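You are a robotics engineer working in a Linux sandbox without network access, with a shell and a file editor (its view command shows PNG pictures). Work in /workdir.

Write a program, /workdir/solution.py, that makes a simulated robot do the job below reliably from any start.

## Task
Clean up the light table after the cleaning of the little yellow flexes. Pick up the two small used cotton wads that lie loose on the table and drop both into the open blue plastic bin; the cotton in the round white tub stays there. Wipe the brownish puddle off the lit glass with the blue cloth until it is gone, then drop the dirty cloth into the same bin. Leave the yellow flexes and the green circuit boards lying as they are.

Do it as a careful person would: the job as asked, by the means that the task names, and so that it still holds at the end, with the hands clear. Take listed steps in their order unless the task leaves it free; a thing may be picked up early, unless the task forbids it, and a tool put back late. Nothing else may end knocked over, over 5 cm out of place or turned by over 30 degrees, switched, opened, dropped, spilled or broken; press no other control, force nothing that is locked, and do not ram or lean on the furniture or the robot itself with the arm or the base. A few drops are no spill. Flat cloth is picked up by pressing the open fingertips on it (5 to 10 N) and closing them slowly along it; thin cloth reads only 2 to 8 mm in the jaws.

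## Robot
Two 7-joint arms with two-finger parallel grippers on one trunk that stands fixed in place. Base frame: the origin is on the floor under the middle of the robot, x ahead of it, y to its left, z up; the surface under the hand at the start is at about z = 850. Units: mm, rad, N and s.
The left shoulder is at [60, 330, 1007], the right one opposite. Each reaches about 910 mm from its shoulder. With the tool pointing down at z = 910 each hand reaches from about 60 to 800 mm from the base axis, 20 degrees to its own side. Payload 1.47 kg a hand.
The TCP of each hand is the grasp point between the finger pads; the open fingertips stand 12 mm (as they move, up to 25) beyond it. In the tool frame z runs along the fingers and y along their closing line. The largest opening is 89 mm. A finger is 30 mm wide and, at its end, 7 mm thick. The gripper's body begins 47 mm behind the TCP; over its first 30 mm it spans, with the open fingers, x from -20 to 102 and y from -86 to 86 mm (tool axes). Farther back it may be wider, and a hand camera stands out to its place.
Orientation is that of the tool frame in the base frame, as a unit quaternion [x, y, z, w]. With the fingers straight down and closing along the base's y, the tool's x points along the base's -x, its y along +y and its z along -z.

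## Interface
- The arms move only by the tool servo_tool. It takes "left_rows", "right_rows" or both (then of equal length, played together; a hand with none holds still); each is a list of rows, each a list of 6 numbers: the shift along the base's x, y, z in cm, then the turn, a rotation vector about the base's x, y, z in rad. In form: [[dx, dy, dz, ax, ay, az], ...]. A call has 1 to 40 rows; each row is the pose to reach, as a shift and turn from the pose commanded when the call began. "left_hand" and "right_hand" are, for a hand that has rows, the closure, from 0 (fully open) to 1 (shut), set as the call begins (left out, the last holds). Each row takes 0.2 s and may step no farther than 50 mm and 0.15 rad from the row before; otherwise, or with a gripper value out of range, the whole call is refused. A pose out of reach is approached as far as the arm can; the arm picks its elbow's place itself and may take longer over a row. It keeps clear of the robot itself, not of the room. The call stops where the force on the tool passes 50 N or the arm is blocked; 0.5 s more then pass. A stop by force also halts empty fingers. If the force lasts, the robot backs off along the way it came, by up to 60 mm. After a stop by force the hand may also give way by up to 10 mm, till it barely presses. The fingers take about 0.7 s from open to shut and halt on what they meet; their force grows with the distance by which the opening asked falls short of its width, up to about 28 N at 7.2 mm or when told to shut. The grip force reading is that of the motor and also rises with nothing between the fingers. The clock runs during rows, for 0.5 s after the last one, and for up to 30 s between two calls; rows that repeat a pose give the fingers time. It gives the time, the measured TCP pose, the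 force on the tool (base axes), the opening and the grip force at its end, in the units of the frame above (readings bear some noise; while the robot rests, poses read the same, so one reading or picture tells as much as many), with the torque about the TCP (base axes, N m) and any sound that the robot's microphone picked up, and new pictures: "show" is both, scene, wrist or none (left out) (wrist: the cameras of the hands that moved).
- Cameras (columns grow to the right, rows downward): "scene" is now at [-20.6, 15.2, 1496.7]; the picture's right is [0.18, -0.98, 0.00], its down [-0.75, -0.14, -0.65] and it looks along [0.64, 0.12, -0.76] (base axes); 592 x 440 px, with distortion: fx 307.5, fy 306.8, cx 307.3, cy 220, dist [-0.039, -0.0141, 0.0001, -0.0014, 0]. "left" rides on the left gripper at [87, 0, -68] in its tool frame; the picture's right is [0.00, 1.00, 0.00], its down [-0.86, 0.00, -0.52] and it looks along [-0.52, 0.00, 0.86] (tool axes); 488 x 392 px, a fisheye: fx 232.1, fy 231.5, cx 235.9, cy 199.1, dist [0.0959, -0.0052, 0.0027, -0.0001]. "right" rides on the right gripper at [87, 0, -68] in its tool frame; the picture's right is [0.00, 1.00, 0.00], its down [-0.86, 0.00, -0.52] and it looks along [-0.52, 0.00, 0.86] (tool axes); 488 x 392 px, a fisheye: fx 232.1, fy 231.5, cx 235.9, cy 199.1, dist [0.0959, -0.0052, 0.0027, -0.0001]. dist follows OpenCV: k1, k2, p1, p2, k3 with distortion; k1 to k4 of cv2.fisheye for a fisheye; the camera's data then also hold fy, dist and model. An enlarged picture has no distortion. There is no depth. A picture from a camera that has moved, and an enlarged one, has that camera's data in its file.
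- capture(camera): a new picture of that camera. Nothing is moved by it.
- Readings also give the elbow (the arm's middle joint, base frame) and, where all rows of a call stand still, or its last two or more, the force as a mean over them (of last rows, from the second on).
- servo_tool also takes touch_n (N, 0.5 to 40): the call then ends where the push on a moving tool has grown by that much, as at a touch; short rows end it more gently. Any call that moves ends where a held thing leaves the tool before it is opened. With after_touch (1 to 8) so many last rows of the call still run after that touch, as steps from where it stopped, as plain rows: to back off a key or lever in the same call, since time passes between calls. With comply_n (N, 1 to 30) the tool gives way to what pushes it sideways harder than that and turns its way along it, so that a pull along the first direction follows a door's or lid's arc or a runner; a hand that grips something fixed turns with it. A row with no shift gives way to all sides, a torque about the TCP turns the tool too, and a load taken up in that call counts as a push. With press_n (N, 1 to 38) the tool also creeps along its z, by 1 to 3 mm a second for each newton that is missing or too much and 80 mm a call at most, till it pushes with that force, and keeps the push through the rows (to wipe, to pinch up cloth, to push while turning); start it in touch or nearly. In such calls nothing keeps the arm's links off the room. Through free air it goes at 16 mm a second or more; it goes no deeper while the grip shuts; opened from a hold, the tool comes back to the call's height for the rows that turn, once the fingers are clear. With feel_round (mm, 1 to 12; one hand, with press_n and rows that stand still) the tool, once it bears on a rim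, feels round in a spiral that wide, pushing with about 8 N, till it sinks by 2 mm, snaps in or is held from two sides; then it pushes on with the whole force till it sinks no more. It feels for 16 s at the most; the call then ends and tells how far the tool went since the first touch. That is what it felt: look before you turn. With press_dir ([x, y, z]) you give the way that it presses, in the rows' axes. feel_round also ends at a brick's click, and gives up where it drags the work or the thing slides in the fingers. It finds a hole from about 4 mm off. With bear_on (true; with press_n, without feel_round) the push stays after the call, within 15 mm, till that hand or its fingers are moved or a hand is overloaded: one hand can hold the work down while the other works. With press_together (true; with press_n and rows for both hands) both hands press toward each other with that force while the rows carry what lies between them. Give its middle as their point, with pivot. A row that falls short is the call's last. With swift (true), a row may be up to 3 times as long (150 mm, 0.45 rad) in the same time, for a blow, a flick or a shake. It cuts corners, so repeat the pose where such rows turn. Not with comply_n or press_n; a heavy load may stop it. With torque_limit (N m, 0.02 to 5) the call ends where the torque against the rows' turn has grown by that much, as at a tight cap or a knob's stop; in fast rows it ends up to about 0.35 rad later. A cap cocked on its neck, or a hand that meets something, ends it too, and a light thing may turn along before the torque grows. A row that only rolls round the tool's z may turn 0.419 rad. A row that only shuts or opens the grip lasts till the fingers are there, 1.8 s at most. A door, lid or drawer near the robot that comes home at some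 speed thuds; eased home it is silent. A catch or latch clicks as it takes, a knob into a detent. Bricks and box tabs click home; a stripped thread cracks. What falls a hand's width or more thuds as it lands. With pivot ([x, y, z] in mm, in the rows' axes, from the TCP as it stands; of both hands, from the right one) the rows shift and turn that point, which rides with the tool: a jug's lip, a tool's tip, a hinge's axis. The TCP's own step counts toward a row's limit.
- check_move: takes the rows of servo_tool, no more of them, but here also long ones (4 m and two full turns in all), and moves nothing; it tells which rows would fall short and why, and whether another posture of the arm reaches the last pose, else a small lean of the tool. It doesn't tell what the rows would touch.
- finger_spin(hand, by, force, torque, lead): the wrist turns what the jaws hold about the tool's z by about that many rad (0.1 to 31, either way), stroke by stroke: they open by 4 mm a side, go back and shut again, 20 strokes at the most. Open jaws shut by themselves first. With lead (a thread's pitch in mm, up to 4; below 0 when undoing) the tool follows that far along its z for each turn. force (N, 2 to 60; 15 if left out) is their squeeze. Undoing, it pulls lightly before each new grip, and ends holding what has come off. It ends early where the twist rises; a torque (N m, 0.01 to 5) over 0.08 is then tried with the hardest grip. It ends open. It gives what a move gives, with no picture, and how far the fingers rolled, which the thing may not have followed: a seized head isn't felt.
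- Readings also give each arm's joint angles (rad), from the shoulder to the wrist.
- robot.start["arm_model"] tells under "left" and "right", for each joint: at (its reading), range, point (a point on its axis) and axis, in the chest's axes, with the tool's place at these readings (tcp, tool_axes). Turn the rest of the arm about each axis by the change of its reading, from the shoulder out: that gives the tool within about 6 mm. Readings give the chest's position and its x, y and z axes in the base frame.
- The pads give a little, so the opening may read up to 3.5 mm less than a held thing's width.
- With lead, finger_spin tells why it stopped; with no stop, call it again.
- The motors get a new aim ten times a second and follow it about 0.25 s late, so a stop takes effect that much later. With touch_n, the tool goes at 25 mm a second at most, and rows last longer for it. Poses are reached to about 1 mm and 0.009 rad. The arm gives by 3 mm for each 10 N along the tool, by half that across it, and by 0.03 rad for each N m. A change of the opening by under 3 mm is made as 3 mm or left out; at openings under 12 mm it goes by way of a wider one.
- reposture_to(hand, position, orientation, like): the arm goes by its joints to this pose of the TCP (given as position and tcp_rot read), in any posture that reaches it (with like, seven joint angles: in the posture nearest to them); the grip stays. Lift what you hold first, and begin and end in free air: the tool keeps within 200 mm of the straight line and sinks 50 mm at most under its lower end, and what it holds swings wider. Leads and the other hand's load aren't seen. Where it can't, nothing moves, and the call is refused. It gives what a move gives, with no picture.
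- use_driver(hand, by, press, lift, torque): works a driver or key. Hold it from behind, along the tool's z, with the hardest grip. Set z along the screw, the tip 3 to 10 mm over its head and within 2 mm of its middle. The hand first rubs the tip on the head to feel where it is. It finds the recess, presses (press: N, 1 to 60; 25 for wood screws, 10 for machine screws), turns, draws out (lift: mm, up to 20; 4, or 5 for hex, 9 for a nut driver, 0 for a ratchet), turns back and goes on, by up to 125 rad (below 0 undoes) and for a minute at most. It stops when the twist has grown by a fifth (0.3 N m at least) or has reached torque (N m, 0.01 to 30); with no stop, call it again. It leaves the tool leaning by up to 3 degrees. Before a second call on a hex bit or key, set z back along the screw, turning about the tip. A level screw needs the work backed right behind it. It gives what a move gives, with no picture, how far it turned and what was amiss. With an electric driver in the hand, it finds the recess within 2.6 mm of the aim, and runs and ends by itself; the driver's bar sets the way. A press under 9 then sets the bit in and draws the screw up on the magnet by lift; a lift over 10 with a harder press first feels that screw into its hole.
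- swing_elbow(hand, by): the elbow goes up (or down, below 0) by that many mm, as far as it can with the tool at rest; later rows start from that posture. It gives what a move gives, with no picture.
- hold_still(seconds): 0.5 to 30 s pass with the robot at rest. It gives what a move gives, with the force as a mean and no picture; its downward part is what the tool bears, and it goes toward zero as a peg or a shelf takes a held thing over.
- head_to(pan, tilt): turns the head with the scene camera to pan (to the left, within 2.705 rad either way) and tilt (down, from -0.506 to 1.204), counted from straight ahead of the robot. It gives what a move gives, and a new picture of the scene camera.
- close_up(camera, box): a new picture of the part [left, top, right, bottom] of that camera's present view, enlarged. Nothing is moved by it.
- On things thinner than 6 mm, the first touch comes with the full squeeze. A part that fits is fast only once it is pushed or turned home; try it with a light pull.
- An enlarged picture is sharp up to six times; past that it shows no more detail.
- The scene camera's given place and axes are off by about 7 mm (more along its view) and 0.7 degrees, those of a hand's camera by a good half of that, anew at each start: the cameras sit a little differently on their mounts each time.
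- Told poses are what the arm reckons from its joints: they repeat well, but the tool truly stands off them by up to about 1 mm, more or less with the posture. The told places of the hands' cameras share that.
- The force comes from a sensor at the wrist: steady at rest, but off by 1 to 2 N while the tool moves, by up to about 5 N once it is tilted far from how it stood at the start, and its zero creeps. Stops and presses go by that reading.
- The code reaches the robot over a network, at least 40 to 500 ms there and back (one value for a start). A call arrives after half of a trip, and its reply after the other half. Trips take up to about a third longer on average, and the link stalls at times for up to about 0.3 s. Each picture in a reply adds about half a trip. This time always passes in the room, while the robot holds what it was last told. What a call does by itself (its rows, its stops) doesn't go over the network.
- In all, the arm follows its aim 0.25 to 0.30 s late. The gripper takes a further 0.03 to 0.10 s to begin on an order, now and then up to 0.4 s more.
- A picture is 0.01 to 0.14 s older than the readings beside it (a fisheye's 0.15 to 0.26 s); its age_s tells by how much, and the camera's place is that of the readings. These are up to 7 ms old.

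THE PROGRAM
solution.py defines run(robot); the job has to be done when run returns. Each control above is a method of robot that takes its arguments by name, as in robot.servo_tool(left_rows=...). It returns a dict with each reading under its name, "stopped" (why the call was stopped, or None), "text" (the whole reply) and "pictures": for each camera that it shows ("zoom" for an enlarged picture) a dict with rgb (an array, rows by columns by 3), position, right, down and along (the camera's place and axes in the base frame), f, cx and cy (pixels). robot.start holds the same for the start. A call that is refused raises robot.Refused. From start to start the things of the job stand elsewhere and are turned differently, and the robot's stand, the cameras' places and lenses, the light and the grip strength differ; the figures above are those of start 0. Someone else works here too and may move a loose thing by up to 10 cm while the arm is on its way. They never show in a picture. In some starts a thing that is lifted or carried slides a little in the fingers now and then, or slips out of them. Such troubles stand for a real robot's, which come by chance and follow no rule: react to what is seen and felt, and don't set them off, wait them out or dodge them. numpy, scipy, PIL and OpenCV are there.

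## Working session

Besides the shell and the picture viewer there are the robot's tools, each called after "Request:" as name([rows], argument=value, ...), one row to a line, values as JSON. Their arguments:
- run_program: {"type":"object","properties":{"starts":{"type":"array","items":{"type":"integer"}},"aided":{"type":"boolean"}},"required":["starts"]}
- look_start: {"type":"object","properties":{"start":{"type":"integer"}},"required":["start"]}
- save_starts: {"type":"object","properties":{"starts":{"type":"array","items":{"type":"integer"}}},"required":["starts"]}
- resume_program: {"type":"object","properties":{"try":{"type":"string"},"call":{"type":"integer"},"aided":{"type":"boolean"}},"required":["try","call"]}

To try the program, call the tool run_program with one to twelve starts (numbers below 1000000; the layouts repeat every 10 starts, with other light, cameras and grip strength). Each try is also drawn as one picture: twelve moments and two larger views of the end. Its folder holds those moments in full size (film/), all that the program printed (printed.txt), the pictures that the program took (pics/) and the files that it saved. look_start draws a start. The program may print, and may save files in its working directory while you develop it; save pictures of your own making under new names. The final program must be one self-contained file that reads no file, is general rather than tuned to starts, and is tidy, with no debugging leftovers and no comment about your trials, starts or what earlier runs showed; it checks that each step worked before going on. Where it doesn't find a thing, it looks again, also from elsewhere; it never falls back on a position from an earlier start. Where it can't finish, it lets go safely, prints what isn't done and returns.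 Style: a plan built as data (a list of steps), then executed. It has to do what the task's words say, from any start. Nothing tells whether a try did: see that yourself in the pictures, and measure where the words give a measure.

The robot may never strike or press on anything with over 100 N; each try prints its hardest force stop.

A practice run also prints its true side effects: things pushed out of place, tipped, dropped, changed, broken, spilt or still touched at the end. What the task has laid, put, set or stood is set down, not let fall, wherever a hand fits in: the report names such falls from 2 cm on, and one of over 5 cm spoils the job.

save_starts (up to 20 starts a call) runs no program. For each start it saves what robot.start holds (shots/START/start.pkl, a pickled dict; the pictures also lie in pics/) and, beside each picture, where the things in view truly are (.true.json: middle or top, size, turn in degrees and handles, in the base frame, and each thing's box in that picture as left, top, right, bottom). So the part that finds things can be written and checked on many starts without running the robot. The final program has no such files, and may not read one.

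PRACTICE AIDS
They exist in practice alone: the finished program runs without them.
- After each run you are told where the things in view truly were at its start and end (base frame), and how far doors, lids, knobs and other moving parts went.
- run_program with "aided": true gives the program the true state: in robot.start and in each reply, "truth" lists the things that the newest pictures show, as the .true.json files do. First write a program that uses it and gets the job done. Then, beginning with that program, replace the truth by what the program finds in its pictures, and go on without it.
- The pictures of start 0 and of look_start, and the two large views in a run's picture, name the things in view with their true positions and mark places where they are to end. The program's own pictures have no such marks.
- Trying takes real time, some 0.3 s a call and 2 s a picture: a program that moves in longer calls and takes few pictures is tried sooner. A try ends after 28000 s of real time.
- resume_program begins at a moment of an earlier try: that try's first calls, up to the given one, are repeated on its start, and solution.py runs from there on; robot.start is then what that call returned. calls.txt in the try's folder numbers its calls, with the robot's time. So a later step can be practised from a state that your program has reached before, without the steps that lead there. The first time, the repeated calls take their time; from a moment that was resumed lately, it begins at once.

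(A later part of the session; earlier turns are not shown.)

```bash
cd /workdir; cat src/50_glass.py src/60_geometry.py src/65_planning.py
```

```text
# ---------------------------------------------------------------- finding the puddle and what lies about

def find_liquid(view):
    """Where brownish liquid tints the lit glass: it is darker and less blue than the glass round it."""
    light, red, blue = np.moveaxis(view.tones, -1, 0)
    lit = view.lit()
    if lit.sum() * view.cell ** 2 < 4000:
        return np.zeros_like(lit)
    glass = lit & (light >= np.percentile(light[lit], 35))
    dimmer = np.median(light[glass]) - light
    warm = blue - red < max(np.median((blue - red)[glass]) - 0.11, 0.17)
    tinted = view.seen & (dimmer > 0.12) & (dimmer < 0.6) & warm & (blue > -0.12) & (red > -0.12)
    return opened(tinted, 2.5 / view.cell)


def find_things(view):
    """Where flexes, boards and other things lie, in a view of the glass from above."""
    _, red, blue = np.moveaxis(view.tones, -1, 0)
    lit = view.lit()
    on_glass = ndimage.binary_closing(np.pad(lit, 40, mode="edge"), disc(6), int(round(3 / view.cell)))
    on_glass = on_glass[40:-40, 40:-40] & ~lit
    yellow_or_green = (blue < -0.45) | ((red < -0.3) & (blue < 0.15))
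    return opened(view.seen & (on_glass | yellow_or_green) & ~bin_blue(view.tones) & ~find_liquid(view),
                  1 / view.cell)


# ---------------------------------------------------------------- the hand's shape and reach
# A pose is [x, y, z, yaw, lean x, lean y]: the TCP's place, the hand's turn about the vertical,
# and the way and the angle by which the fingers point off straight down.

SIDE = {"left": 1, "right": -1}
OTHER = {"left": "right", "right": "left"}
DOWN = Rotation.from_quat([0, 1, 0, 0])
CAMERA = np.array([87.0, 0.0, -68.0])       # in the tool frame
FULL_OPENING = 89.0
ARM_STRETCH = 636.0                         # from shoulder to wrist, with a little in reserve
WRIST_BEHIND, WRIST_ASIDE = 247.0, 76.0     # the wrist's offset from the TCP
ALOFT = RIM + 30                            # a travelling hand keeps all of itself and its load above this


def pose_at(xy, z, yaw, lean=(0, 0)):
    return np.array([xy[0], xy[1], z, yaw, lean[0], lean[1]], float)


def attitude(pose):
    return Rotation.from_rotvec([pose[5], -pose[4], 0]) * Rotation.from_rotvec([0, 0, pose[3]]) * DOWN


def lean_of(direction):
    level = np.hypot(*direction[:2])
    return direction[:2] / max(level, 1e-9) * math.atan2(level, -direction[2])


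def unit(angle):
    return np.array([math.cos(angle), math.sin(angle)])


def shoulder(hand):
    return np.array([60.0, 330.0 * SIDE[hand], 1007.0])


def twist(hand, xy, yaw):
    """The angle of the arm's last joint for a yaw at a place, with the elbow up."""
    x, y = np.asarray(xy)[:2] - shoulder(hand)[:2]
    return SIDE[hand] * (yaw - math.atan2(y, x)) - math.pi


def wrist_strain(hand, xy, yaw):
    """A cost that reaches 1 where the last joint can turn no farther."""
    return (twist(hand, xy, yaw) / 2.95) ** 4


def yaws_for(hand, xy, step=math.pi / 12, phase=0.0):
    """The yaws, a step apart, that the wrist can take at a place."""
    count = int(3 * math.pi / step)
    yaws = phase % step + step * np.arange(-count, count + 1)
    return [yaw for yaw in yaws if wrist_strain(hand, xy, yaw) <= 1]


def in_reach(hand, pose):
    axis = attitude(pose).apply([0, 0, 1])
    flange = pose[:3] - WRIST_BEHIND * axis - shoulder(hand)
    along = flange @ axis
    return math.hypot(along, np.linalg.norm(flange - along * axis) - WRIST_ASIDE) <= ARM_STRETCH


def leaned_to_reach(hand, pose, most=1.05):
    """The pose with the least outward lean added that brings it into reach, or None."""
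    outward = pose[:2] - shoulder(hand)[:2]
    for extra in np.arange(0, most + 1e-6, 0.035):
        leaned = pose + np.r_[0, 0, 0, 0, extra * outward / np.linalg.norm(outward)]
        if in_reach(hand, leaned):
            return leaned
    return None


def tip_length(opening):
    """How far the fingertips stand beyond the TCP."""
    return float(np.interp(opening, [0, 22, 45, 67, 89], [24.8, 25.5, 23.8, 19.7, 12.4]))


@functools.lru_cache(maxsize=None)
def hand_shape(opening):
    """Points on the outside of the hand in the tool frame; the fingertips' corners come first."""
    tip, finger, knuckle = tip_length(opening), opening / 2 + 8, 49 + 0.41 * opening
    points = [[x, y, tip] for x, y in product((-16, 16), (-finger, finger))]
    parts = [(tip - 9, tip - 45, (-16, 16), finger + 7),        # from z, to z, span in x, half width in y
             (tip - 45, tip - 57, (-14, 14), finger + 17),
             (tip - 57, tip - 95, (-10, 10), knuckle + 4),
             (-45, -80, (-28, 28), 52),                         # the body
             (-80, -110, (-32, 32), 52),
             (-110, -190, (-39, 39), 54),
             (-190, -250, (-56, 56), 56),
             (-80, -128, (-59, -30), 18),                       # the block on its back
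             (-110, -135, (30, 48), 7),                         # the camera and its stalk
             (-99, -125, (48, 64), 7),
             (-88, -115, (64, 80), 7),
             (-62, -102, (72, 111), 16)]
    for front, back, (x0, x1), half in parts:
        xs, ys = np.linspace(x0, x1, 2 + int((x1 - x0) / 14)), np.linspace(-half, half, 2 + int(half / 7))
        rim = [(x, y) for x, y in product(xs, ys) if x in (x0, x1) or abs(y) == half]
        points += [[x, y, z] for z in np.linspace(front, back, 2 + int((front - back) / 16)) for x, y in rim]
    return np.array(points)


def hand_points(pose, opening):
    return pose[:3] + attitude(pose).apply(hand_shape(round(opening)))


def on_table(xy, yaw, lean, opening):
    """The pose in which the fingertips, with their middle over xy, just touch the table."""
    pose = pose_at(xy, 0, yaw, lean)
    tips = attitude(pose).apply(hand_shape(round(opening))[:4])
    pose[:2] -= tips[:, :2].mean(axis=0)
    pose[2] = TABLE - tips[:, 2].min()
    return pose


def backed_off(pose, distance):
    return pose - np.r_[attitude(pose).apply([0, 0, distance]), 0, 0, 0]


def aloft(hand, xy, yaw, hang=0.0):
    """A pose in reach over a place, with the hand and what hangs from it above the bin; or None."""
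    z = ALOFT + max(hang, 26)
    for _ in range(6):
        pose = leaned_to_reach(hand, pose_at(xy, z, yaw))
        if pose is None:
            return None
        short = ALOFT - hand_points(pose, 45)[:, 2].min()
        if short < 1:
            return pose
        z += short + 2
    return None


def looking(eye, target, yaw, ahead):
    """The pose that puts the hand's camera at an eye point, the target that angle ahead of the fingers' way."""
    pose = pose_at(eye, eye[2], yaw, lean_of(target - eye) - ahead * unit(yaw))
    pose[:3] -= attitude(pose).apply(CAMERA)
    return pose


def between(poses, step, turn=0.13):
    """The poses along straight lines through the given ones, no farther apart than a step and a turn."""
    path = []
    for a, b in zip(poses, poses[1:]):
        angle = abs(b[3] - a[3]) + np.linalg.norm(b[4:] - a[4:])
        count = max(1, math.ceil(np.linalg.norm(b[:3] - a[:3]) / step), math.ceil(angle / turn))
        path += [a + (b - a) * k / count for k in range(1, count + 1)]
    return path


# ---------------------------------------------------------------- choosing poses

class Setback(Exception):
    """Something did not go as planned; the step may be tried again."""


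Grasp = namedtuple("Grasp", "hover near touch opening")
Load = namedtuple("Load", "name hand grasp hang half_length")   # it hangs so far down and so far along the tool's x
LEANS = [np.zeros(2)] + [angle * unit(k * math.pi / 6) for angle in (0.12, 0.22, 0.33, 0.45) for k in range(12)]
TIP_LEANS = np.array(list(product(np.arange(-8, 9) * 0.055, (0, -0.1, 0.1))))    # along and across the fingers' width
RELEASE = 45.0                  # the opening with which a load is let go
BIN_GAP = 6.0                   # the least room that is left between the hand and the bin


def bin_room(bin_, poses, opening):
    return min(bin_.distance(hand_points(pose, opening)).min() for pose in poses)


def crowding(room, enough):
    """A cost that grows from 0 to 1 as the room shrinks from enough to nothing, and on beyond that."""
    return max(0.0, 1 - room / enough) ** 2


def room_round(things, xy, yaw, half_length, half_width):
    """Distance of the nearest thing from a rectangle under the hand; negative inside it."""
    if not len(things):
        return 1e3
    offsets = things - xy
    beyond = np.abs(np.c_[offsets @ unit(yaw), offsets @ unit(yaw + math.pi / 2)]) - [half_length, half_width]
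    return float((np.linalg.norm(np.maximum(beyond, 0), axis=1) + np.minimum(beyond.max(axis=1), 0)).min())


def best_grasp(hand, bin_, options, aim):
    """Of the options (cost, place, yaw, opening), leaned as needed, the best that clears the bin on its way.

    A lean costs the more, the higher it lifts the fingertips off the table at the place aimed at.
    """
    along, across = TIP_LEANS.T
    costs = np.array([cost + 2 * np.hypot(along, across)
                      + (16 * abs(along) + (aim - xy) @ unit(yaw) * along + (opening / 2 + 8) * abs(across)) ** 2 / 6
                      for cost, xy, yaw, opening in options])
    best, best_cost = None, math.inf
    for k, m in zip(*np.unravel_index(np.argsort(costs, axis=None), costs.shape)):
        if costs[k, m] >= min(best_cost, 25):
            break
        _, xy, yaw, opening = options[k]
        touch = on_table(xy, yaw, along[m] * unit(yaw) + across[m] * unit(yaw + math.pi / 2), opening)
        near = backed_off(touch, 24)
        room = bin_room(bin_, [touch], opening)
        if room < BIN_GAP or costs[k, m] + 4 * crowding(room, 30) >= best_cost or not in_reach(hand, near):
            continue
        for hover in ways_down(hand, bin_, near):
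            on_the_way = min(room, bin_room(bin_, between([hover, near], 10), opening))
            cost = costs[k, m] + 4 * crowding(on_the_way, 30)
            if on_the_way >= BIN_GAP and cost < best_cost:
                best, best_cost = Grasp(hover, near, touch, opening), cost
    if best is None:
        raise Setback("there is no room for the hand there")
    return best


def ways_down(hand, bin_, near):
    """Poses above the bin from which to come down: along the fingers, from beside the bin, or straight."""
    behind = backed_off(near, (ALOFT - hand_points(near, 45)[:, 2].min()) / math.cos(np.linalg.norm(near[4:])))
    poses = [behind] + [aloft(hand, near[:2] + aside, near[3]) for aside in (away_from(bin_, near[:2]), 0)]
    return [pose for pose in poses if pose is not None and in_reach(hand, pose)]


def away_from(bin_, xy):
    """A shift off the bin's wall for a place that is close to it."""
    half = np.array([BIN_LENGTH, BIN_WIDTH]) / 2
    outward = xy - bin_.world(np.clip(bin_.local(xy), -half, half))
    gap = np.linalg.norm(outward)
    return outward / max(gap, 1e-6) * np.clip(70 - gap, 0, 40)


def plan_wad_grasp(hand, bin_, wad, things):
    """Fingers on both sides of the wad, as far as can be from the things beside it."""
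    options = []
    for yaw in yaws_for(hand, wad.middle, phase=bin_.heading):
        along, across = unit(yaw), unit(yaw + math.pi / 2)
        spread = (wad.points - wad.middle) @ across
        middle = wad.middle + across * (spread.max() + spread.min()) / 2
        for shift, slack in product((0, -3, 3, -6, 6, -9, 9), (9, 5)):
            xy, opening = middle + shift * along, np.ptp(spread) + 2 * slack
            room = room_round(things, xy, yaw, 16, opening / 2 + 8)
            cost = (6 * crowding(room, 10) + 0.012 * shift ** 2 + 0.1 * (9 - slack) + 0.01 * opening
                    + wrist_strain(hand, xy, yaw))
            options.append((cost, xy, yaw, opening))
    return best_grasp(hand, bin_, options, wad.middle)


def plan_cloth_grasp(hand, bin_, cloth, things):
    """A pinch in the cloth's middle, square to its edges where there is room for that."""
    middle = cloth[np.argmin(np.linalg.norm(cloth - cloth.mean(axis=0), axis=1))]
    edge = math.radians(cv2.minAreaRect(cloth.astype(np.float32))[2])
    options = []
    for yaw in yaws_for(hand, middle, phase=edge):
        for shift, opening in product([(0, 0), (12, 0), (-12, 0), (0, 12), (0, -12)], (FULL_OPENING, 70)):
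            xy = middle + shift
            room = room_round(things, xy, yaw, 16, opening / 2 + 8)
            cost = (abs(math.sin(2 * (yaw - edge))) + 0.04 * np.linalg.norm(shift) + 0.02 * (FULL_OPENING - opening)
                    + 6 * crowding(room, 10) + wrist_strain(hand, xy, yaw))
            options.append((cost, xy, yaw, opening))
    return best_grasp(hand, bin_, options, middle)


def plan_drop(hand, bin_, yaw_now, load, spots):
    """The poses over the bin and as deep in it as the hand fits; a long load lies along the bin.

    The spots are distances from the bin's middle toward its low end, the most wanted first.
    """
    best, best_cost = None, math.inf
    step = math.pi if load.half_length else math.pi / 2
    for (rank, spot), skew in product(enumerate(spots), (0, -0.25, 0.25)):
        xy = bin_.world([spot, 0])
        for yaw in yaws_for(hand, xy, step, bin_.heading + skew):
            hover = aloft(hand, xy, yaw, load.hang)
            for tip_z in np.arange(RIM - 65, ALOFT, 10) if hover is not None else ():
                pose = leaned_to_reach(hand, pose_at(xy, tip_z + 25, yaw))
                if pose is None:
                    continue
                pose[:2] -= attitude(pose).apply([0, 0, 25])[:2]
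                cost = (tip_z / 50 + 2 * rank + 3 * abs(skew) + 3 * np.linalg.norm(pose[4:])
                        + 0.25 * abs(yaw - yaw_now) + wrist_strain(hand, xy, yaw))
                if cost < best_cost and bin_room(bin_, between([hover, pose], 20), RELEASE) >= 16:
                    best, best_cost = (hover, pose), cost
    if best is None:
        raise Setback("the bin is out of reach")
    return best


def plan_wipe(hand, bin_, load, liquid, things):
    """Lanes across the liquid, broadside on, that keep the hand off the bin and the cloth off the things."""
    middle = liquid.mean(axis=0)
    best, best_cost = None, math.inf
    for yaw, (inset, overrun) in product(yaws_for(hand, middle), [(15, 5), (22, -5), (30, -15), (45, -25)]):
        axes = np.array([unit(yaw), unit(yaw + math.pi / 2)])
        local = (liquid - middle) @ axes.T
        centre = (local.min(axis=0) + local.max(axis=0)) / 2
        half = np.maximum(np.ptp(local, axis=0) / 2 + [-inset, overrun], [0, 15])
        lanes = np.linspace(-half[0], half[0], 1 + math.ceil(2 * half[0] / 22))
        stops = np.array([[lane, end * half[1]] for lane in lanes for end in (-1, 1)])
        for shift in [np.zeros(2)] + [12 * unit(k * math.pi / 2) for k in range(4)]:
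            places = middle + shift + (centre + stops) @ axes
            missed = (np.abs(local - centre - shift @ axes.T) > half + [25, 10]).any(axis=1).mean()
            room = room_round(things, places.mean(axis=0), yaw, half[0] + load.half_length, half[1] + 50)
            rough = 5 * missed + 6 * crowding(room, 20) + wrist_strain(hand, middle, yaw)
            for lean in LEANS:
                cost = rough + 6 * np.linalg.norm(lean)
                if cost >= best_cost:
                    break
                poses = [on_table(xy, yaw, lean, 7) for xy in places]
                room = bin_room(bin_, [poses[k] for k in (0, 1, -2, -1)], 7)
                cost += 4 * crowding(room, 45)
                if (room >= 2 * BIN_GAP and cost < best_cost
                        and all(in_reach(hand, backed_off(pose, 30)) for pose in poses)):
                    best, best_cost = poses, cost
    if best is None:
        raise Setback("there is no room to wipe")
    return best


def plan_glass_view(hand, bin_, middle):
    """A slanting look from the robot's side: only so does the lamp shine behind the front of the glass."""
    spots = at_height([middle + step for step in product(range(-45, 46, 15), repeat=2) if np.hypot(*step) < 50], TABLE)
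    best, best_cost = None, math.inf
    for slant, aside, height in product((0.9, 0.75, 0.6, 0.45, 0.3), range(-360, 361, 90), (270, 330)):
        eye = np.r_[middle + [-slant * height, aside], TABLE + height]
        rough = 12 * bin_.hides(eye, spots).mean() + 8 * (0.9 - slant) + abs(aside) / 500 + height / 500
        for yaw in yaws_for(hand, eye, math.pi / 6) if rough < best_cost else ():
            pose = looking(eye, at_height(middle, TABLE), yaw, 0.3)
            lean = np.linalg.norm(pose[4:])
            cost = rough + lean + max(0, -SIDE[hand] * pose[1]) / 100 + wrist_strain(hand, pose, yaw) / 2
            if (cost < best_cost and lean < 0.9 and in_reach(hand, pose)
                    and hand_points(pose, FULL_OPENING)[:, 2].min() > ALOFT):
                best, best_cost = pose, cost
    if best is None:
        raise Setback("the glass cannot be seen from anywhere")
    return best


def plan_top_view(hand, xy, height, yaw_now, before=0.0, unlike=None):
    """A look down on a place, if wanted with a yaw that is unlike a given one by a quarter turn or more."""
    best, best_cost = None, math.inf
    for yaw in yaws_for(hand, xy):
        pose = leaned_to_reach(hand, pose_at(xy + (CAMERA[0] - before) * unit(yaw), TABLE + height + CAMERA[2], yaw))
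        if pose is None or (unlike is not None and math.cos(yaw - unlike) > 0.05):
            continue
        strain = wrist_strain(hand, pose, yaw)
        cost = 8 * np.linalg.norm(pose[4:]) + 0.3 * abs(yaw - yaw_now) + strain
        if cost < best_cost and strain <= 1 and hand_points(pose, 45)[:, 2].min() > ALOFT - 5:
            best, best_cost = pose, cost
    if best is None:
        raise Setback("that place is out of reach")
    return best
```

```bash
cd /workdir; cat src/70_body.py src/80_job.py src/90_plan.py
```

```text
# ---------------------------------------------------------------- moving and looking

class Body:
    """The robot's controls in terms of poses, with its latest readings."""

    def __init__(self, robot):
        self.robot = robot
        self.readings = dict(robot.start)
        self.camera_shift = {hand: np.zeros(3) for hand in SIDE}    # of each hand's camera, in the tool frame
        self.parked = set()
        self.empty_grip = {}                                        # each hand's opening and force, shut on nothing

    def call(self, control, **arguments):
        try:
            reply = getattr(self.robot, control)(**arguments)
        except self.robot.Refused as refusal:
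            raise Setback(f"{control} was refused: {refusal}") from refusal
        self.readings.update(reply)
        return reply

    def rotation(self, hand):
        return Rotation.from_quat(self.readings[hand + "_tcp_rot"])

    def joint(self, hand, number):
        return self.readings[hand + "_joint angles"][number - 1]

    def opening(self, hand):
        return self.readings[hand + "_grip_width"]

    def squeeze(self, hand):
        return self.readings[hand + "_finger_force"]

    def holds_something(self, hand):
        """Whether the shut fingers read wider or harder than they do with nothing between them."""
        opening, squeeze = self.empty_grip[hand]
        return self.opening(hand) > opening + 1.0 or self.squeeze(hand) > 1.1 * squeeze

    def pose(self, hand):
        position, rotation = self.readings[hand + "_position"], self.rotation(hand)
        lean = lean_of(rotation.apply([0, 0, 1]))
        yaw = (Rotation.from_rotvec([-lean[1], lean[0], 0]) * rotation * DOWN.inv()).as_rotvec()[2]
        yaw += SIDE[hand] * 2 * math.pi * round((self.joint(hand, 7) - twist(hand, position, yaw)) / (2 * math.pi))
        return pose_at(position, position[2], yaw, lean)

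    def rows(self, hand, path):
        origin, back = self.pose(hand)[:3], self.rotation(hand).inv()
        return [np.r_[(pose[:3] - origin) / 10, (attitude(pose) * back).as_rotvec()].tolist() for pose in path]

    def legs(self, hand, poses, step):
        """The way through the poses, cut into pieces that fit one call each."""
        path = between([self.pose(hand)] + list(poses), step)
        count = math.ceil(len(path) / 38) if abs(path[-1][3] - path[0][3]) < 2.8 else math.ceil(len(path) / 20)
        return [list(leg) + [leg[-1]] for leg in np.array_split(path, count)]

    def move(self, hand, poses, step=40.0, opening=None, **options):
        """Go straight through the poses; gives why the arm stopped early, or None."""
        self.parked.discard(hand)
        if opening is not None:
            options[hand + "_hand"] = closure(opening)
        for leg in self.legs(hand, poses, step):
            stopped = self.call("servo_tool", **{hand + "_rows": self.rows(hand, leg)}, **options)["stopped"]
            if stopped:
                return stopped
        return None

    def grip(self, hand, opening, rows=3, **options):
        self.call("servo_tool", **{hand + "_rows": [[0.0] * 6] * rows, hand + "_hand": closure(opening)}, **options)

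    def miss(self, hand, pose):
        """How far the hand is from a pose, a turn counted at 100 mm from the TCP."""
        angle = (attitude(pose) * self.rotation(hand).inv()).magnitude()
        return np.linalg.norm(self.pose(hand)[:3] - pose[:3]) + 100 * angle

    def travel(self, hand, pose, step=40.0, opening=None):
        """Go to a pose in the free air above the bin, with the other hand out of the way."""
        self.park(OTHER[hand])
        self.fly(hand, pose, step, opening)

    def fly(self, hand, pose, step=40.0, opening=None, within=10):
        for _ in range(3):
            stopped = self.move(hand, [pose], step, opening)
            self.raise_elbow(hand)
            if self.miss(hand, pose) < within:
                return
        raise Setback(f"the {hand} arm does not get there ({stopped})")

    def raise_elbow(self, hand):
        """A high elbow stays off the bin and keeps the shoulder's joints far from their stops."""
        if abs(math.sin(self.joint(hand, 3))) > 0.3:
            self.call("swing_elbow", hand=hand, by=200)

    def is_wound_up(self, hand):
        return abs(self.joint(hand, 3)) > 1.7

    def rise(self, hand, hang=0.0):
        """Back out along the fingers and go up, till the hand and its load are above the bin."""
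        pose = self.pose(hand)
        if min(hand_points(pose, self.opening(hand))[:, 2].min(), pose[2] - hang) < ALOFT - 10:
            out = backed_off(pose, 25)
            top = aloft(hand, out[:2], pose[3], hang)
            upright = pose_at(out, max(out[2], ALOFT + max(hang, 26)), pose[3], pose[4:])
            self.move(hand, [out, upright if top is None or in_reach(hand, upright) else top], 20)

    def park(self, hand, opening=None):
        if hand in self.parked:
            return
        rest = pose_at([290, 450 * SIDE[hand]], 1190, 2.0 * SIDE[hand])
        self.rise(hand)
        self.fly(hand, rest, 45, opening, within=100)
        if self.is_wound_up(hand):
            with contextlib.suppress(Setback):
                self.call("reposture_to", hand=hand, position=rest[:3].tolist(),
                          orientation=attitude(rest).as_quat().tolist(), like=[-0.5, -0.65, 0, 1.9, 0, 1.8, -1.6])
        self.parked.add(hand)

    def make_ready(self, hand):
        """Park a hand and feel its empty grip."""
        self.park(hand, opening=0)
        self.grip(hand, 0)
        self.empty_grip[hand] = self.opening(hand), self.squeeze(hand)

    def lower(self, hand, pose):
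        """Go down gently, and stop at anything that is in the way."""
        stopped = self.move(hand, [pose], 10, touch_n=7)
        if self.miss(hand, pose) > 8:
            raise Setback(f"the {hand} hand met something on its way down ({stopped})")

    def touch_down(self, hand, pose, give):
        """Feel for the table, on which the fingers stand in that pose; it may be met up to `give` higher."""
        for _ in range(2):
            stopped = self.move(hand, [backed_off(pose, -8)], 2, touch_n=2.5)
            if self.pose(hand)[2] - pose[2] < give and stopped:
                return
        raise Setback("the fingers did not meet the table where it should be")

    def let_go(self, hand):
        """Open by steps. Cotton may cling to a pad: shutting the fingers once more tells of that and frees it."""
        for _ in range(4):
            for opening in (14, 28, RELEASE):
                self.grip(hand, opening, rows=2)
            self.grip(hand, 0, rows=5)
            if not self.holds_something(hand):
                break
        self.grip(hand, RELEASE)

    def picture(self, camera):
        return self.corrected(camera, self.call("capture", camera=camera)["pictures"][camera])

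    def close_up(self, camera, points):
        """An enlarged picture of the part of a camera's view that shows these points."""
        whole = self.lens(camera)
        u, v = project(whole, points)
        rows, columns = whole["rgb"].shape[:2]
        u, v = u[u > -900], v[u > -900]
        if len(u) < 2:
            raise Setback("the place is not in the camera's view")
        box = np.clip([u.min(), v.min(), u.max(), v.max()], 0, [columns, rows] * 2).round().astype(int)
        if min(box[2:] - box[:2]) < 20:
            raise Setback("the place is not in the camera's view")
        return self.corrected(camera, self.call("close_up", camera=camera, box=box.tolist())["pictures"]["zoom"])

    def lens(self, camera):
        """A camera's data for where it is now, without taking a picture."""
        if camera == "scene":
            return self.head_picture
        start = self.robot.start
        pic = dict(start["pictures"][camera])
        turn = self.rotation(camera) * Rotation.from_quat(start[camera + "_tcp_rot"]).inv()
        pic.update({axis: turn.apply(pic[axis]) for axis in ("right", "down", "along")})
        pic["position"] = self.pose(camera)[:3] + self.rotation(camera).apply(CAMERA)
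        return pic

    def corrected(self, camera, pic):
        if camera == "scene":
            return pic
        return dict(pic, position=pic["position"] + self.rotation(camera).apply(self.camera_shift[camera]))

    def turn_head(self, pan, tilt):
        self.head_picture = self.call("head_to", pan=pan, tilt=tilt)["pictures"]["scene"]
        return self.head_picture


def closure(opening):
    return float(np.clip(1 - opening / FULL_OPENING, 0, 1))


def square(xy, half, z=TABLE):
    return at_height(np.asarray(xy) + np.asarray(half) * np.array(list(product((-1, 0, 1), repeat=2))), z)


# ---------------------------------------------------------------- the job

class Job:
    """What is known of the table, and the actions and checks that the plan is made of."""

    def __init__(self, robot):
        self.body = Body(robot)
        self.bin = None
        self.bin_is_measured = False    # from above; the head's camera tells its place only roughly
        self.bounds = None          # lowest and highest x and y of the table
        self.load = None            # what a hand holds
        self.sightings = []         # places where a wad was seen and which are still to be visited
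        self.false_leads = []       # places where a close look showed none
        self.wads_lifted = self.wads_let_go = self.wads_in_bin = 0
        self.puddle = None          # the places that it covered at first
        self.liquid = None          # the places that are still wet
        self.things = None          # the places of what lies near the puddle
        self.cloth_in_bin = False

    # ---- looking over the table

    def get_ready(self):
        for hand in SIDE:
            self.body.make_ready(hand)
        self.survey()
        self.look_into_bin(self.hand_for(self.bin.middle))

    def park_hands(self):
        for hand in SIDE:
            self.body.park(hand)

    def survey(self):
        """With both arms aside, find the table and the bin with the head's camera."""
        self.park_hands()
        for pan, tilt in ((0.0, 0.85), (0.4, 0.9), (-0.4, 0.9)):
            pic = self.body.turn_head(pan, tilt)
            view = TopView(pic, (700, 100), (500, 1000), 4.0)
            glass = blobs(view.lit(), 30000 / view.cell ** 2)
            found = find_bin(pic)
            if glass and found:
                lit = view.xy[np.any(glass, axis=0)]
                self.bounds = np.array([lit.min(axis=0) - [340, 40], lit.max(axis=0) + 40])
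                if not (self.bin_is_measured and self.bin.is_near(found, 40)):
                    self.bin, self.bin_is_measured = found, False
                return pic
        raise Setback("the lit table with the blue bin is not in view")

    def workable(self, xy):
        """Which places are on the table, outside the bin, and near enough to a shoulder."""
        near = [np.linalg.norm(xy - shoulder(hand)[:2], axis=-1) < 770 for hand in SIDE]
        on_top = ((xy > self.bounds[0]) & (xy < self.bounds[1])).all(axis=-1)
        return on_top & (near[0] | near[1]) & ~self.bin.holds(xy)

    def grid(self, step):
        places = np.array(list(product(*(np.arange(*ends, step) for ends in self.bounds.T))))
        return places[self.workable(places)]

    def head_views(self):
        """Enlarged views of the table from the head, the lit glass first."""
        for x, y in product((640, 330), (-10, 400, -420)):
            if self.workable(square((x, y), 170)[:, :2]).any():
                self.park_hands()
                try:
                    pic = self.body.close_up("scene", square((x, y), (190, 245)))
                except Setback:
                    continue
                yield TopView(pic, (x, y), (220, 270), 1.0, WAD_Z)

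    def hand_views(self):
        """Views from above with the hands' cameras: first round the bin, then all over the table."""
        sides = self.bin.world(np.array([[-1, 0], [0, 1], [0, -1], [1, 0]]) * [BIN_LENGTH + 90, BIN_WIDTH + 90] / 2)
        spots = sorted(sides[self.workable(sides)], key=lambda xy: -xy[0])
        spots += sorted(self.grid(200) + 90, key=lambda xy: (xy[1] < 0, abs(xy[1])))
        for xy in spots:
            hand = "left" if xy[1] > 0 else "right"
            try:
                self.body.travel(hand, plan_top_view(hand, xy, 320, self.body.pose(hand)[3], before=30))
            except Setback:
                continue
            yield TopView(self.body.picture(hand), xy, 240, 1.0, WAD_Z)

    def hand_for(self, *places):
        """The hand that best reaches these places and the bin, for which it can lean farther."""
        def strain(hand):
            reach = [np.linalg.norm(xy - shoulder(hand)[:2]) for xy in places]
            return max(*reach, np.linalg.norm(self.bin.middle - shoulder(hand)[:2]) - 100)
        return min(SIDE, key=strain)

    def look_into_bin(self, hand):
        """Measure the bin's place afresh from above it. A cloth in the hand hides a part of it."""
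        for _ in range(4):
            self.body.travel(hand, plan_top_view(hand, self.bin.middle, 385, self.body.pose(hand)[3], before=62), 30)
            pic = self.body.picture(hand)
            if self.bin_is_measured and self.holds("cloth") and bin_is_at(pic, self.bin):
                return
            found = find_bin(pic)
            self.bin_is_measured = found is not None and found.is_near(self.bin, 35)
            if found is None:
                self.survey()
            else:
                self.bin = found
            if self.bin_is_measured:
                return
        raise Setback("the bin's place is unsure")

    def bin_floor(self, hand):
        """An enlarged view of the bin's floor from the hand that looks into it, and where the floor lies in it."""
        floor = self.bin.world(square((0, 0), (BIN_LENGTH / 2, BIN_WIDTH / 2))[:, :2])
        view = TopView(self.body.close_up(hand, at_height(floor, TABLE)), self.bin.middle, 145, 1.0, WAD_Z + 3)
        return view, self.bin.holds(view.xy) & view.seen

    # ---- picking up and letting go

    def approach(self, hand, plan, place):
        """Plan a grasp and go down till just above it; next to the bin, measure the bin first."""
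        if self.bin.holds(place, 150) or not self.bin_is_measured:
            self.look_into_bin(hand)
        grasp = plan()
        self.body.travel(hand, grasp.hover, opening=grasp.opening)
        self.body.lower(hand, grasp.near)
        return grasp

    def lift(self, load):
        """Take up what the fingers have shut on, by the way that they came."""
        self.load = load
        self.body.move(load.hand, [load.grasp.near], 10)
        self.body.move(load.hand, [load.grasp.hover], 15)
        self.body.rise(load.hand, load.hang)

    def holds(self, name):
        """Whether a hand holds that thing. Squeezed cotton is too thin to tell: it counts as held till let go."""
        if self.load and self.load.name == "cloth" and self.body.opening(self.load.hand) < 1.0:
            self.load = None
        return self.load is not None and self.load.name == name

    def check_load(self, load):
        if not self.holds(load.name):
            raise Setback(f"the {load.name} is not in the fingers")

    def drop_in_bin(self, spots):
        """Carry the load over the bin, lower it in and let it go."""
        load, hand = self.load, self.load.hand
        if not self.bin_is_measured:
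            self.look_into_bin(hand)
        hover, deep = plan_drop(hand, self.bin, self.body.pose(hand)[3], load, spots)
        self.body.travel(hand, hover, 25)
        self.check_load(load)
        if not bin_is_at(self.body.picture(hand), self.bin):
            raise Setback("the bin has moved")
        self.body.lower(hand, deep)
        self.body.let_go(hand)
        self.load = None
        self.body.move(hand, [hover], 20)

    def put_back(self):
        """Set the load down where it was picked up."""
        _, hand, grasp, hang, _ = self.load
        self.body.travel(hand, self.over(hand, grasp.hover[:2], grasp.hover[3]), 25)
        self.body.move(hand, [grasp.hover, backed_off(grasp.touch, 12)], 10, touch_n=7)
        self.body.let_go(hand)
        self.load = None
        self.body.move(hand, [grasp.near, grasp.hover], 20)

    def over(self, hand, xy, yaw):
        pose = aloft(hand, xy, yaw, self.load.hang)
        if pose is None:
            raise Setback("that place is out of reach")
        return pose

    # ---- the wads

    def likely_wads(self):
        """Places that may hold a loose wad: the clear ones as they come into view, at last the doubtful ones."""
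        while self.sightings:
            yield self.sightings.pop(0)
        self.survey()
        doubtful = []
        for view in itertools.chain(self.head_views(), self.hand_views()):
            for wad in find_wads(view):
                if not self.workable(wad.middle):
                    continue
                if wad.contrast > 2 and not close_to(wad.middle, self.false_leads, 25):
                    self.sightings.append(wad.middle)
                elif not close_to(wad.middle, [other.middle for other in doubtful], 25):
                    doubtful.append(wad)
            while self.sightings:
                yield self.sightings.pop(0)
        for wad in sorted(doubtful, key=lambda wad: -wad.contrast)[:6]:
            yield wad.middle

    def measure_wad(self, hand, guess):
        """A wad near a place and the things round it, or None.

        It is looked at from above with two yaws: their disagreement tells how the camera sits on the hand.
        """
        looks = []
        for _ in range(5):
            view = self.look_down(hand, guess, unlike=looks[0][0] if looks else None)
            wad = self.nearest_wad(view, guess)
            if wad is None or np.linalg.norm(wad.middle - guess) > (15 if looks else 35):
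                wad = wad or self.nearest_wad(TopView(self.body.picture(hand), guess, 160, 1.0, WAD_Z), guess)
                if wad is None:
                    return None
                guess, looks = wad.middle, []
                continue
            guess = wad.middle
            looks.append((self.body.pose(hand)[3], wad, self.body.rotation(hand).as_matrix()[:2, :2]))
            if len(looks) == 2:
                (_, first, axes1), (_, second, axes2) = looks
                shift = np.linalg.solve(axes1 - axes2, second.middle - first.middle)
                self.body.camera_shift[hand][:2] += shift
                things = view.xy[find_things(view) & (distance_from(view.xy, wad.points) > 4)]
                offset = axes2 @ shift
                return wad._replace(middle=wad.middle + offset, points=wad.points + offset), things[::5] + offset
        return None

    def look_down(self, hand, xy, unlike=None):
        """An enlarged view of a place from straight above it."""
        self.body.travel(hand, plan_top_view(hand, xy, 250, self.body.pose(hand)[3], unlike=unlike))
        return TopView(self.body.close_up(hand, square(xy, 70)), xy, 75, 0.5, WAD_Z)

    def nearest_wad(self, view, xy):
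        wads = [wad for wad in find_wads(view) if self.workable(wad.middle)]
        return min(wads, key=lambda wad: np.linalg.norm(wad.middle - xy), default=None)

    def find_a_wad(self):
        """The hand to use, a loose wad and the things round it; None if there is no loose wad."""
        for guess in self.likely_wads():
            hand = self.hand_for(guess)
            measured = self.measure_wad(hand, guess)
            if measured:
                return hand, *measured
            self.false_leads.append(guess)
        return None

    def pick_up_wad(self, hand, wad, things):
        self.sightings = [wad.middle] + [xy for xy in self.sightings if not close_to(xy, [wad.middle], 35)]
        grasp = self.approach(hand, lambda: plan_wad_grasp(hand, self.bin, wad, things), wad.middle)
        if not self.bin.hides(self.body.lens(hand)["position"], at_height(wad.middle, TABLE)):
            view = TopView(self.body.close_up(hand, square(wad.middle, 45)), wad.middle, 50, 0.5, WAD_Z)
            still = self.nearest_wad(view, wad.middle)
            if still is None or np.linalg.norm(still.middle - wad.middle) > 10:
                raise Setback("the wad has moved")
        self.body.touch_down(hand, grasp.touch, 4)
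        self.body.grip(hand, 0, rows=5, press_n=2)
        self.lift(Load("wad", hand, grasp, 0.0, 0.0))
        if not self.body.holds_something(hand):
            still = self.nearest_wad(self.look_down(hand, wad.middle), wad.middle)
            if still is not None and np.linalg.norm(still.middle - wad.middle) < 30:
                self.load = None
                raise Setback("the wad did not come up")
        self.sightings.pop(0)
        self.wads_lifted += 1

    def bin_a_wad(self):
        before = self.wads_in_bin
        if not self.holds("wad"):
            found = self.find_a_wad()
            if found is None:
                self.count_wads(self.hand_for(self.bin.middle))
                self.wads_in_bin = max(self.wads_in_bin, self.wads_let_go)
                if self.wads_in_bin <= before:
                    raise Setback("no loose wad is in view")
                return
            self.pick_up_wad(*found)
        hand = self.load.hand
        self.drop_in_bin((-50, -30, -10) if self.wads_let_go % 2 == 0 else (25, 45, 5))   # apart, to be counted
        self.wads_let_go += 1
        self.count_wads(hand)
        if self.wads_in_bin <= before:
            raise Setback("the wad is not to be seen in the bin")

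    def count_wads(self, hand):
        self.look_into_bin(hand)
        self.wads_in_bin = min(wads_on_floor(*self.bin_floor(hand)), self.wads_lifted)

    # ---- the puddle

    def find_puddle(self):
        self.survey()
        for view in itertools.chain(self.head_views(), self.hand_views()):
            for part in blobs(find_liquid(view) & self.workable(view.xy), 450 / view.cell ** 2)[:2]:
                guess = view.xy[part].mean(axis=0)
                hand = self.hand_for(guess)
                self.body.park(OTHER[hand])
                self.inspect_glass(hand, guess)
                if len(self.liquid) * GLASS_CELL ** 2 > 800:
                    self.puddle = self.liquid
                    return
        raise Setback("no puddle is in view")

    def inspect_glass(self, hand, middle):
        """Look at the glass round a place with a hand's camera, and note the liquid and the things there."""
        self.body.fly(hand, plan_glass_view(hand, self.bin, middle))
        view = TopView(self.body.close_up(hand, square(middle + [40, 0], (110, 150))), middle, 200, GLASS_CELL)
        wet = find_liquid(view) & (np.linalg.norm(view.xy - middle, axis=-1) < 130)
        if view.sample(view.lit() | wet, square(middle, 25)[:, :2]).mean() < 0.6:
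            raise Setback("the glass is hidden there")
        self.liquid = view.xy[np.any([wet & False] + blobs(wet, 30 / GLASS_CELL ** 2), axis=0)]
        self.things = view.xy[find_things(view) & ~grown(wet, 4)][::5]

    def wipe(self):
        if self.puddle is None:
            self.find_puddle()
        middle = self.puddle.mean(axis=0)
        if not self.holds("cloth"):
            self.pick_up_cloth(middle)
        load, hand = self.load, self.load.hand
        if self.bin.holds(middle, 200):
            self.look_into_bin(hand)
        stops = plan_wipe(hand, self.bin, load, self.liquid, self.things)
        first = (stops[0] + stops[-1]) / 2
        self.body.travel(hand, self.over(hand, first[:2] + away_from(self.bin, first[:2]), first[3]), 25)
        self.body.lower(hand, backed_off(first, 22))
        self.check_load(load)
        self.body.touch_down(hand, first, 16)
        lanes = [stops[k:k + 2] for k in range(0, len(stops), 2)]
        way = [stop for k, lane in enumerate(lanes) for stop in (lane[::-1] if k % 2 else lane)]
        for stop in way + way[-2::-1] + [first]:
            pose = np.r_[stop[:2], self.body.pose(hand)[2], stop[3:]]
            stopped = self.body.move(hand, [pose], 11, press_n=6)
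            self.check_load(load)
            if stopped:
                raise Setback(f"the wiping was interrupted ({stopped})")
        self.body.rise(hand, load.hang)
        aside = (330, 260 * SIDE[hand])
        yaw = min(yaws_for(hand, aside), key=lambda yaw: abs(yaw - first[3]))
        self.body.travel(hand, self.over(hand, aside, yaw), 25)
        self.inspect_glass(OTHER[hand], middle)
        if len(self.liquid):
            raise Setback("some of the puddle is left")

    def glass_is_clean(self):
        return self.puddle is not None and not len(self.liquid)

    # ---- the cloth

    def find_the_cloth(self):
        """Roughly where the cloth lies, seen with the head or else with the hands."""
        head = TopView(self.survey(), self.bounds.mean(axis=0), np.ptp(self.bounds, axis=0) / 2, 2.0, TABLE + 2)
        for view in itertools.chain([head], self.hand_views()):
            view.seen &= self.workable(view.xy)
            cloth = find_cloth(view)
            if cloth is not None:
                return cloth.mean(axis=0)
        raise Setback("the cloth is not in view")

    def pick_up_cloth(self, *then):
        if self.load:
            self.put_back()
        guess = self.find_the_cloth()
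        hand = self.hand_for(guess, *then)
        for _ in range(3):
            self.body.travel(hand, plan_top_view(hand, guess, 300, self.body.pose(hand)[3], before=60))
            view = TopView(self.body.picture(hand), guess, 230, 1.5, TABLE + 2)
            view.seen &= ~self.bin.holds(view.xy, -10)
            cloth = find_cloth(view)
            if cloth is None:
                raise Setback("the cloth is not where it was seen")
            shift, guess = np.linalg.norm(cloth.mean(axis=0) - guess), cloth.mean(axis=0)
            if shift < 30:
                break
        things = view.xy[find_things(view) & (distance_from(view.xy, cloth) > 4)][::3]
        grasp = self.approach(hand, lambda: plan_cloth_grasp(hand, self.bin, cloth, things), guess)
        if not self.cloth_is_at(hand, cloth):
            raise Setback("the cloth has moved")
        self.body.touch_down(hand, grasp.touch, 18)
        for opening in [*np.arange(grasp.opening, 25, -13), 22, 12, 0]:
            self.body.grip(hand, opening, press_n=7)
        offsets = cloth - grasp.touch[:2]
        self.lift(Load("cloth", hand, grasp, 10 + np.linalg.norm(offsets, axis=1).max() * 0.8,
                       np.abs(offsets @ unit(grasp.touch[3])).max()))
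        self.body.grip(hand, 0)
        self.check_load(self.load)

    def cloth_is_at(self, hand, cloth):
        """Whether the cloth, as far as the hand's camera sees it, still covers these places."""
        view = TopView(self.body.picture(hand), cloth.mean(axis=0), 170, 2.0, TABLE + 2)
        clear = view.seen & ~self.bin.holds(view.xy, 10)
        expected, seen = (distance_from(view.xy, cloth) < 2) & clear, cloth_blue(view.tones) & clear
        return (expected & seen).sum() > 0.7 * (expected | seen).sum()

    def bin_the_cloth(self):
        if not self.holds("cloth"):
            self.pick_up_cloth()
        hand = self.load.hand
        self.drop_in_bin((-8, -25, 15))
        self.look_into_bin(hand)
        self.cloth_in_bin = cloth_on_floor(*self.bin_floor(hand))
        if not self.cloth_in_bin:
            raise Setback("the cloth is not to be seen in the bin")

    # ---- between tries and at the end

    def recover(self):
        """Bring the hands back into the free air, and doubt the bin's place."""
        self.bin_is_measured = False
        for hand in SIDE:
            self.body.rise(hand, self.load.hang if self.load and self.load.hand == hand else 0.0)
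            if self.body.is_wound_up(hand):
                self.body.park(hand)

    def clear_hands(self):
        if self.load and self.holds(self.load.name):
            self.put_back()
        self.park_hands()

    def hands_are_clear(self):
        return self.load is None and len(self.body.parked) == len(SIDE)


def close_to(xy, places, distance):
    return any(np.linalg.norm(xy - place) < distance for place in places)


def distance_from(xy, points):
    return cKDTree(points).query(xy, distance_upper_bound=30)[0]


# ---------------------------------------------------------------- the plan

Step = namedtuple("Step", "aim action done tries")

PLAN = [
    Step("the bin is found", Job.get_ready, lambda job: job.bin_is_measured, 3),
    Step("the first cotton wad is in the bin", Job.bin_a_wad, lambda job: job.wads_in_bin >= 1, 6),
    Step("the second cotton wad is in the bin", Job.bin_a_wad, lambda job: job.wads_in_bin >= WAD_COUNT, 6),
    Step("the puddle is wiped off the glass", Job.wipe, Job.glass_is_clean, 7),
    Step("the cloth is in the bin", Job.bin_the_cloth, lambda job: job.cloth_in_bin, 6),
    Step("the hands are clear", Job.clear_hands, Job.hands_are_clear, 2),
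]


def carry_out(job, step):
    """Try a step till its check holds; gives whether it does."""
    for attempt in range(step.tries):
        if step.done(job):
            break
        try:
            if attempt:
                job.recover()
            step.action(job)
        except Setback as setback:
            print(f"Setback: {setback}.")
    return step.done(job)


def run(robot):
    job = Job(robot)
    for step in PLAN:
        print("Done:" if carry_out(job, step) else "NOT done:", step.aim + ".")
```

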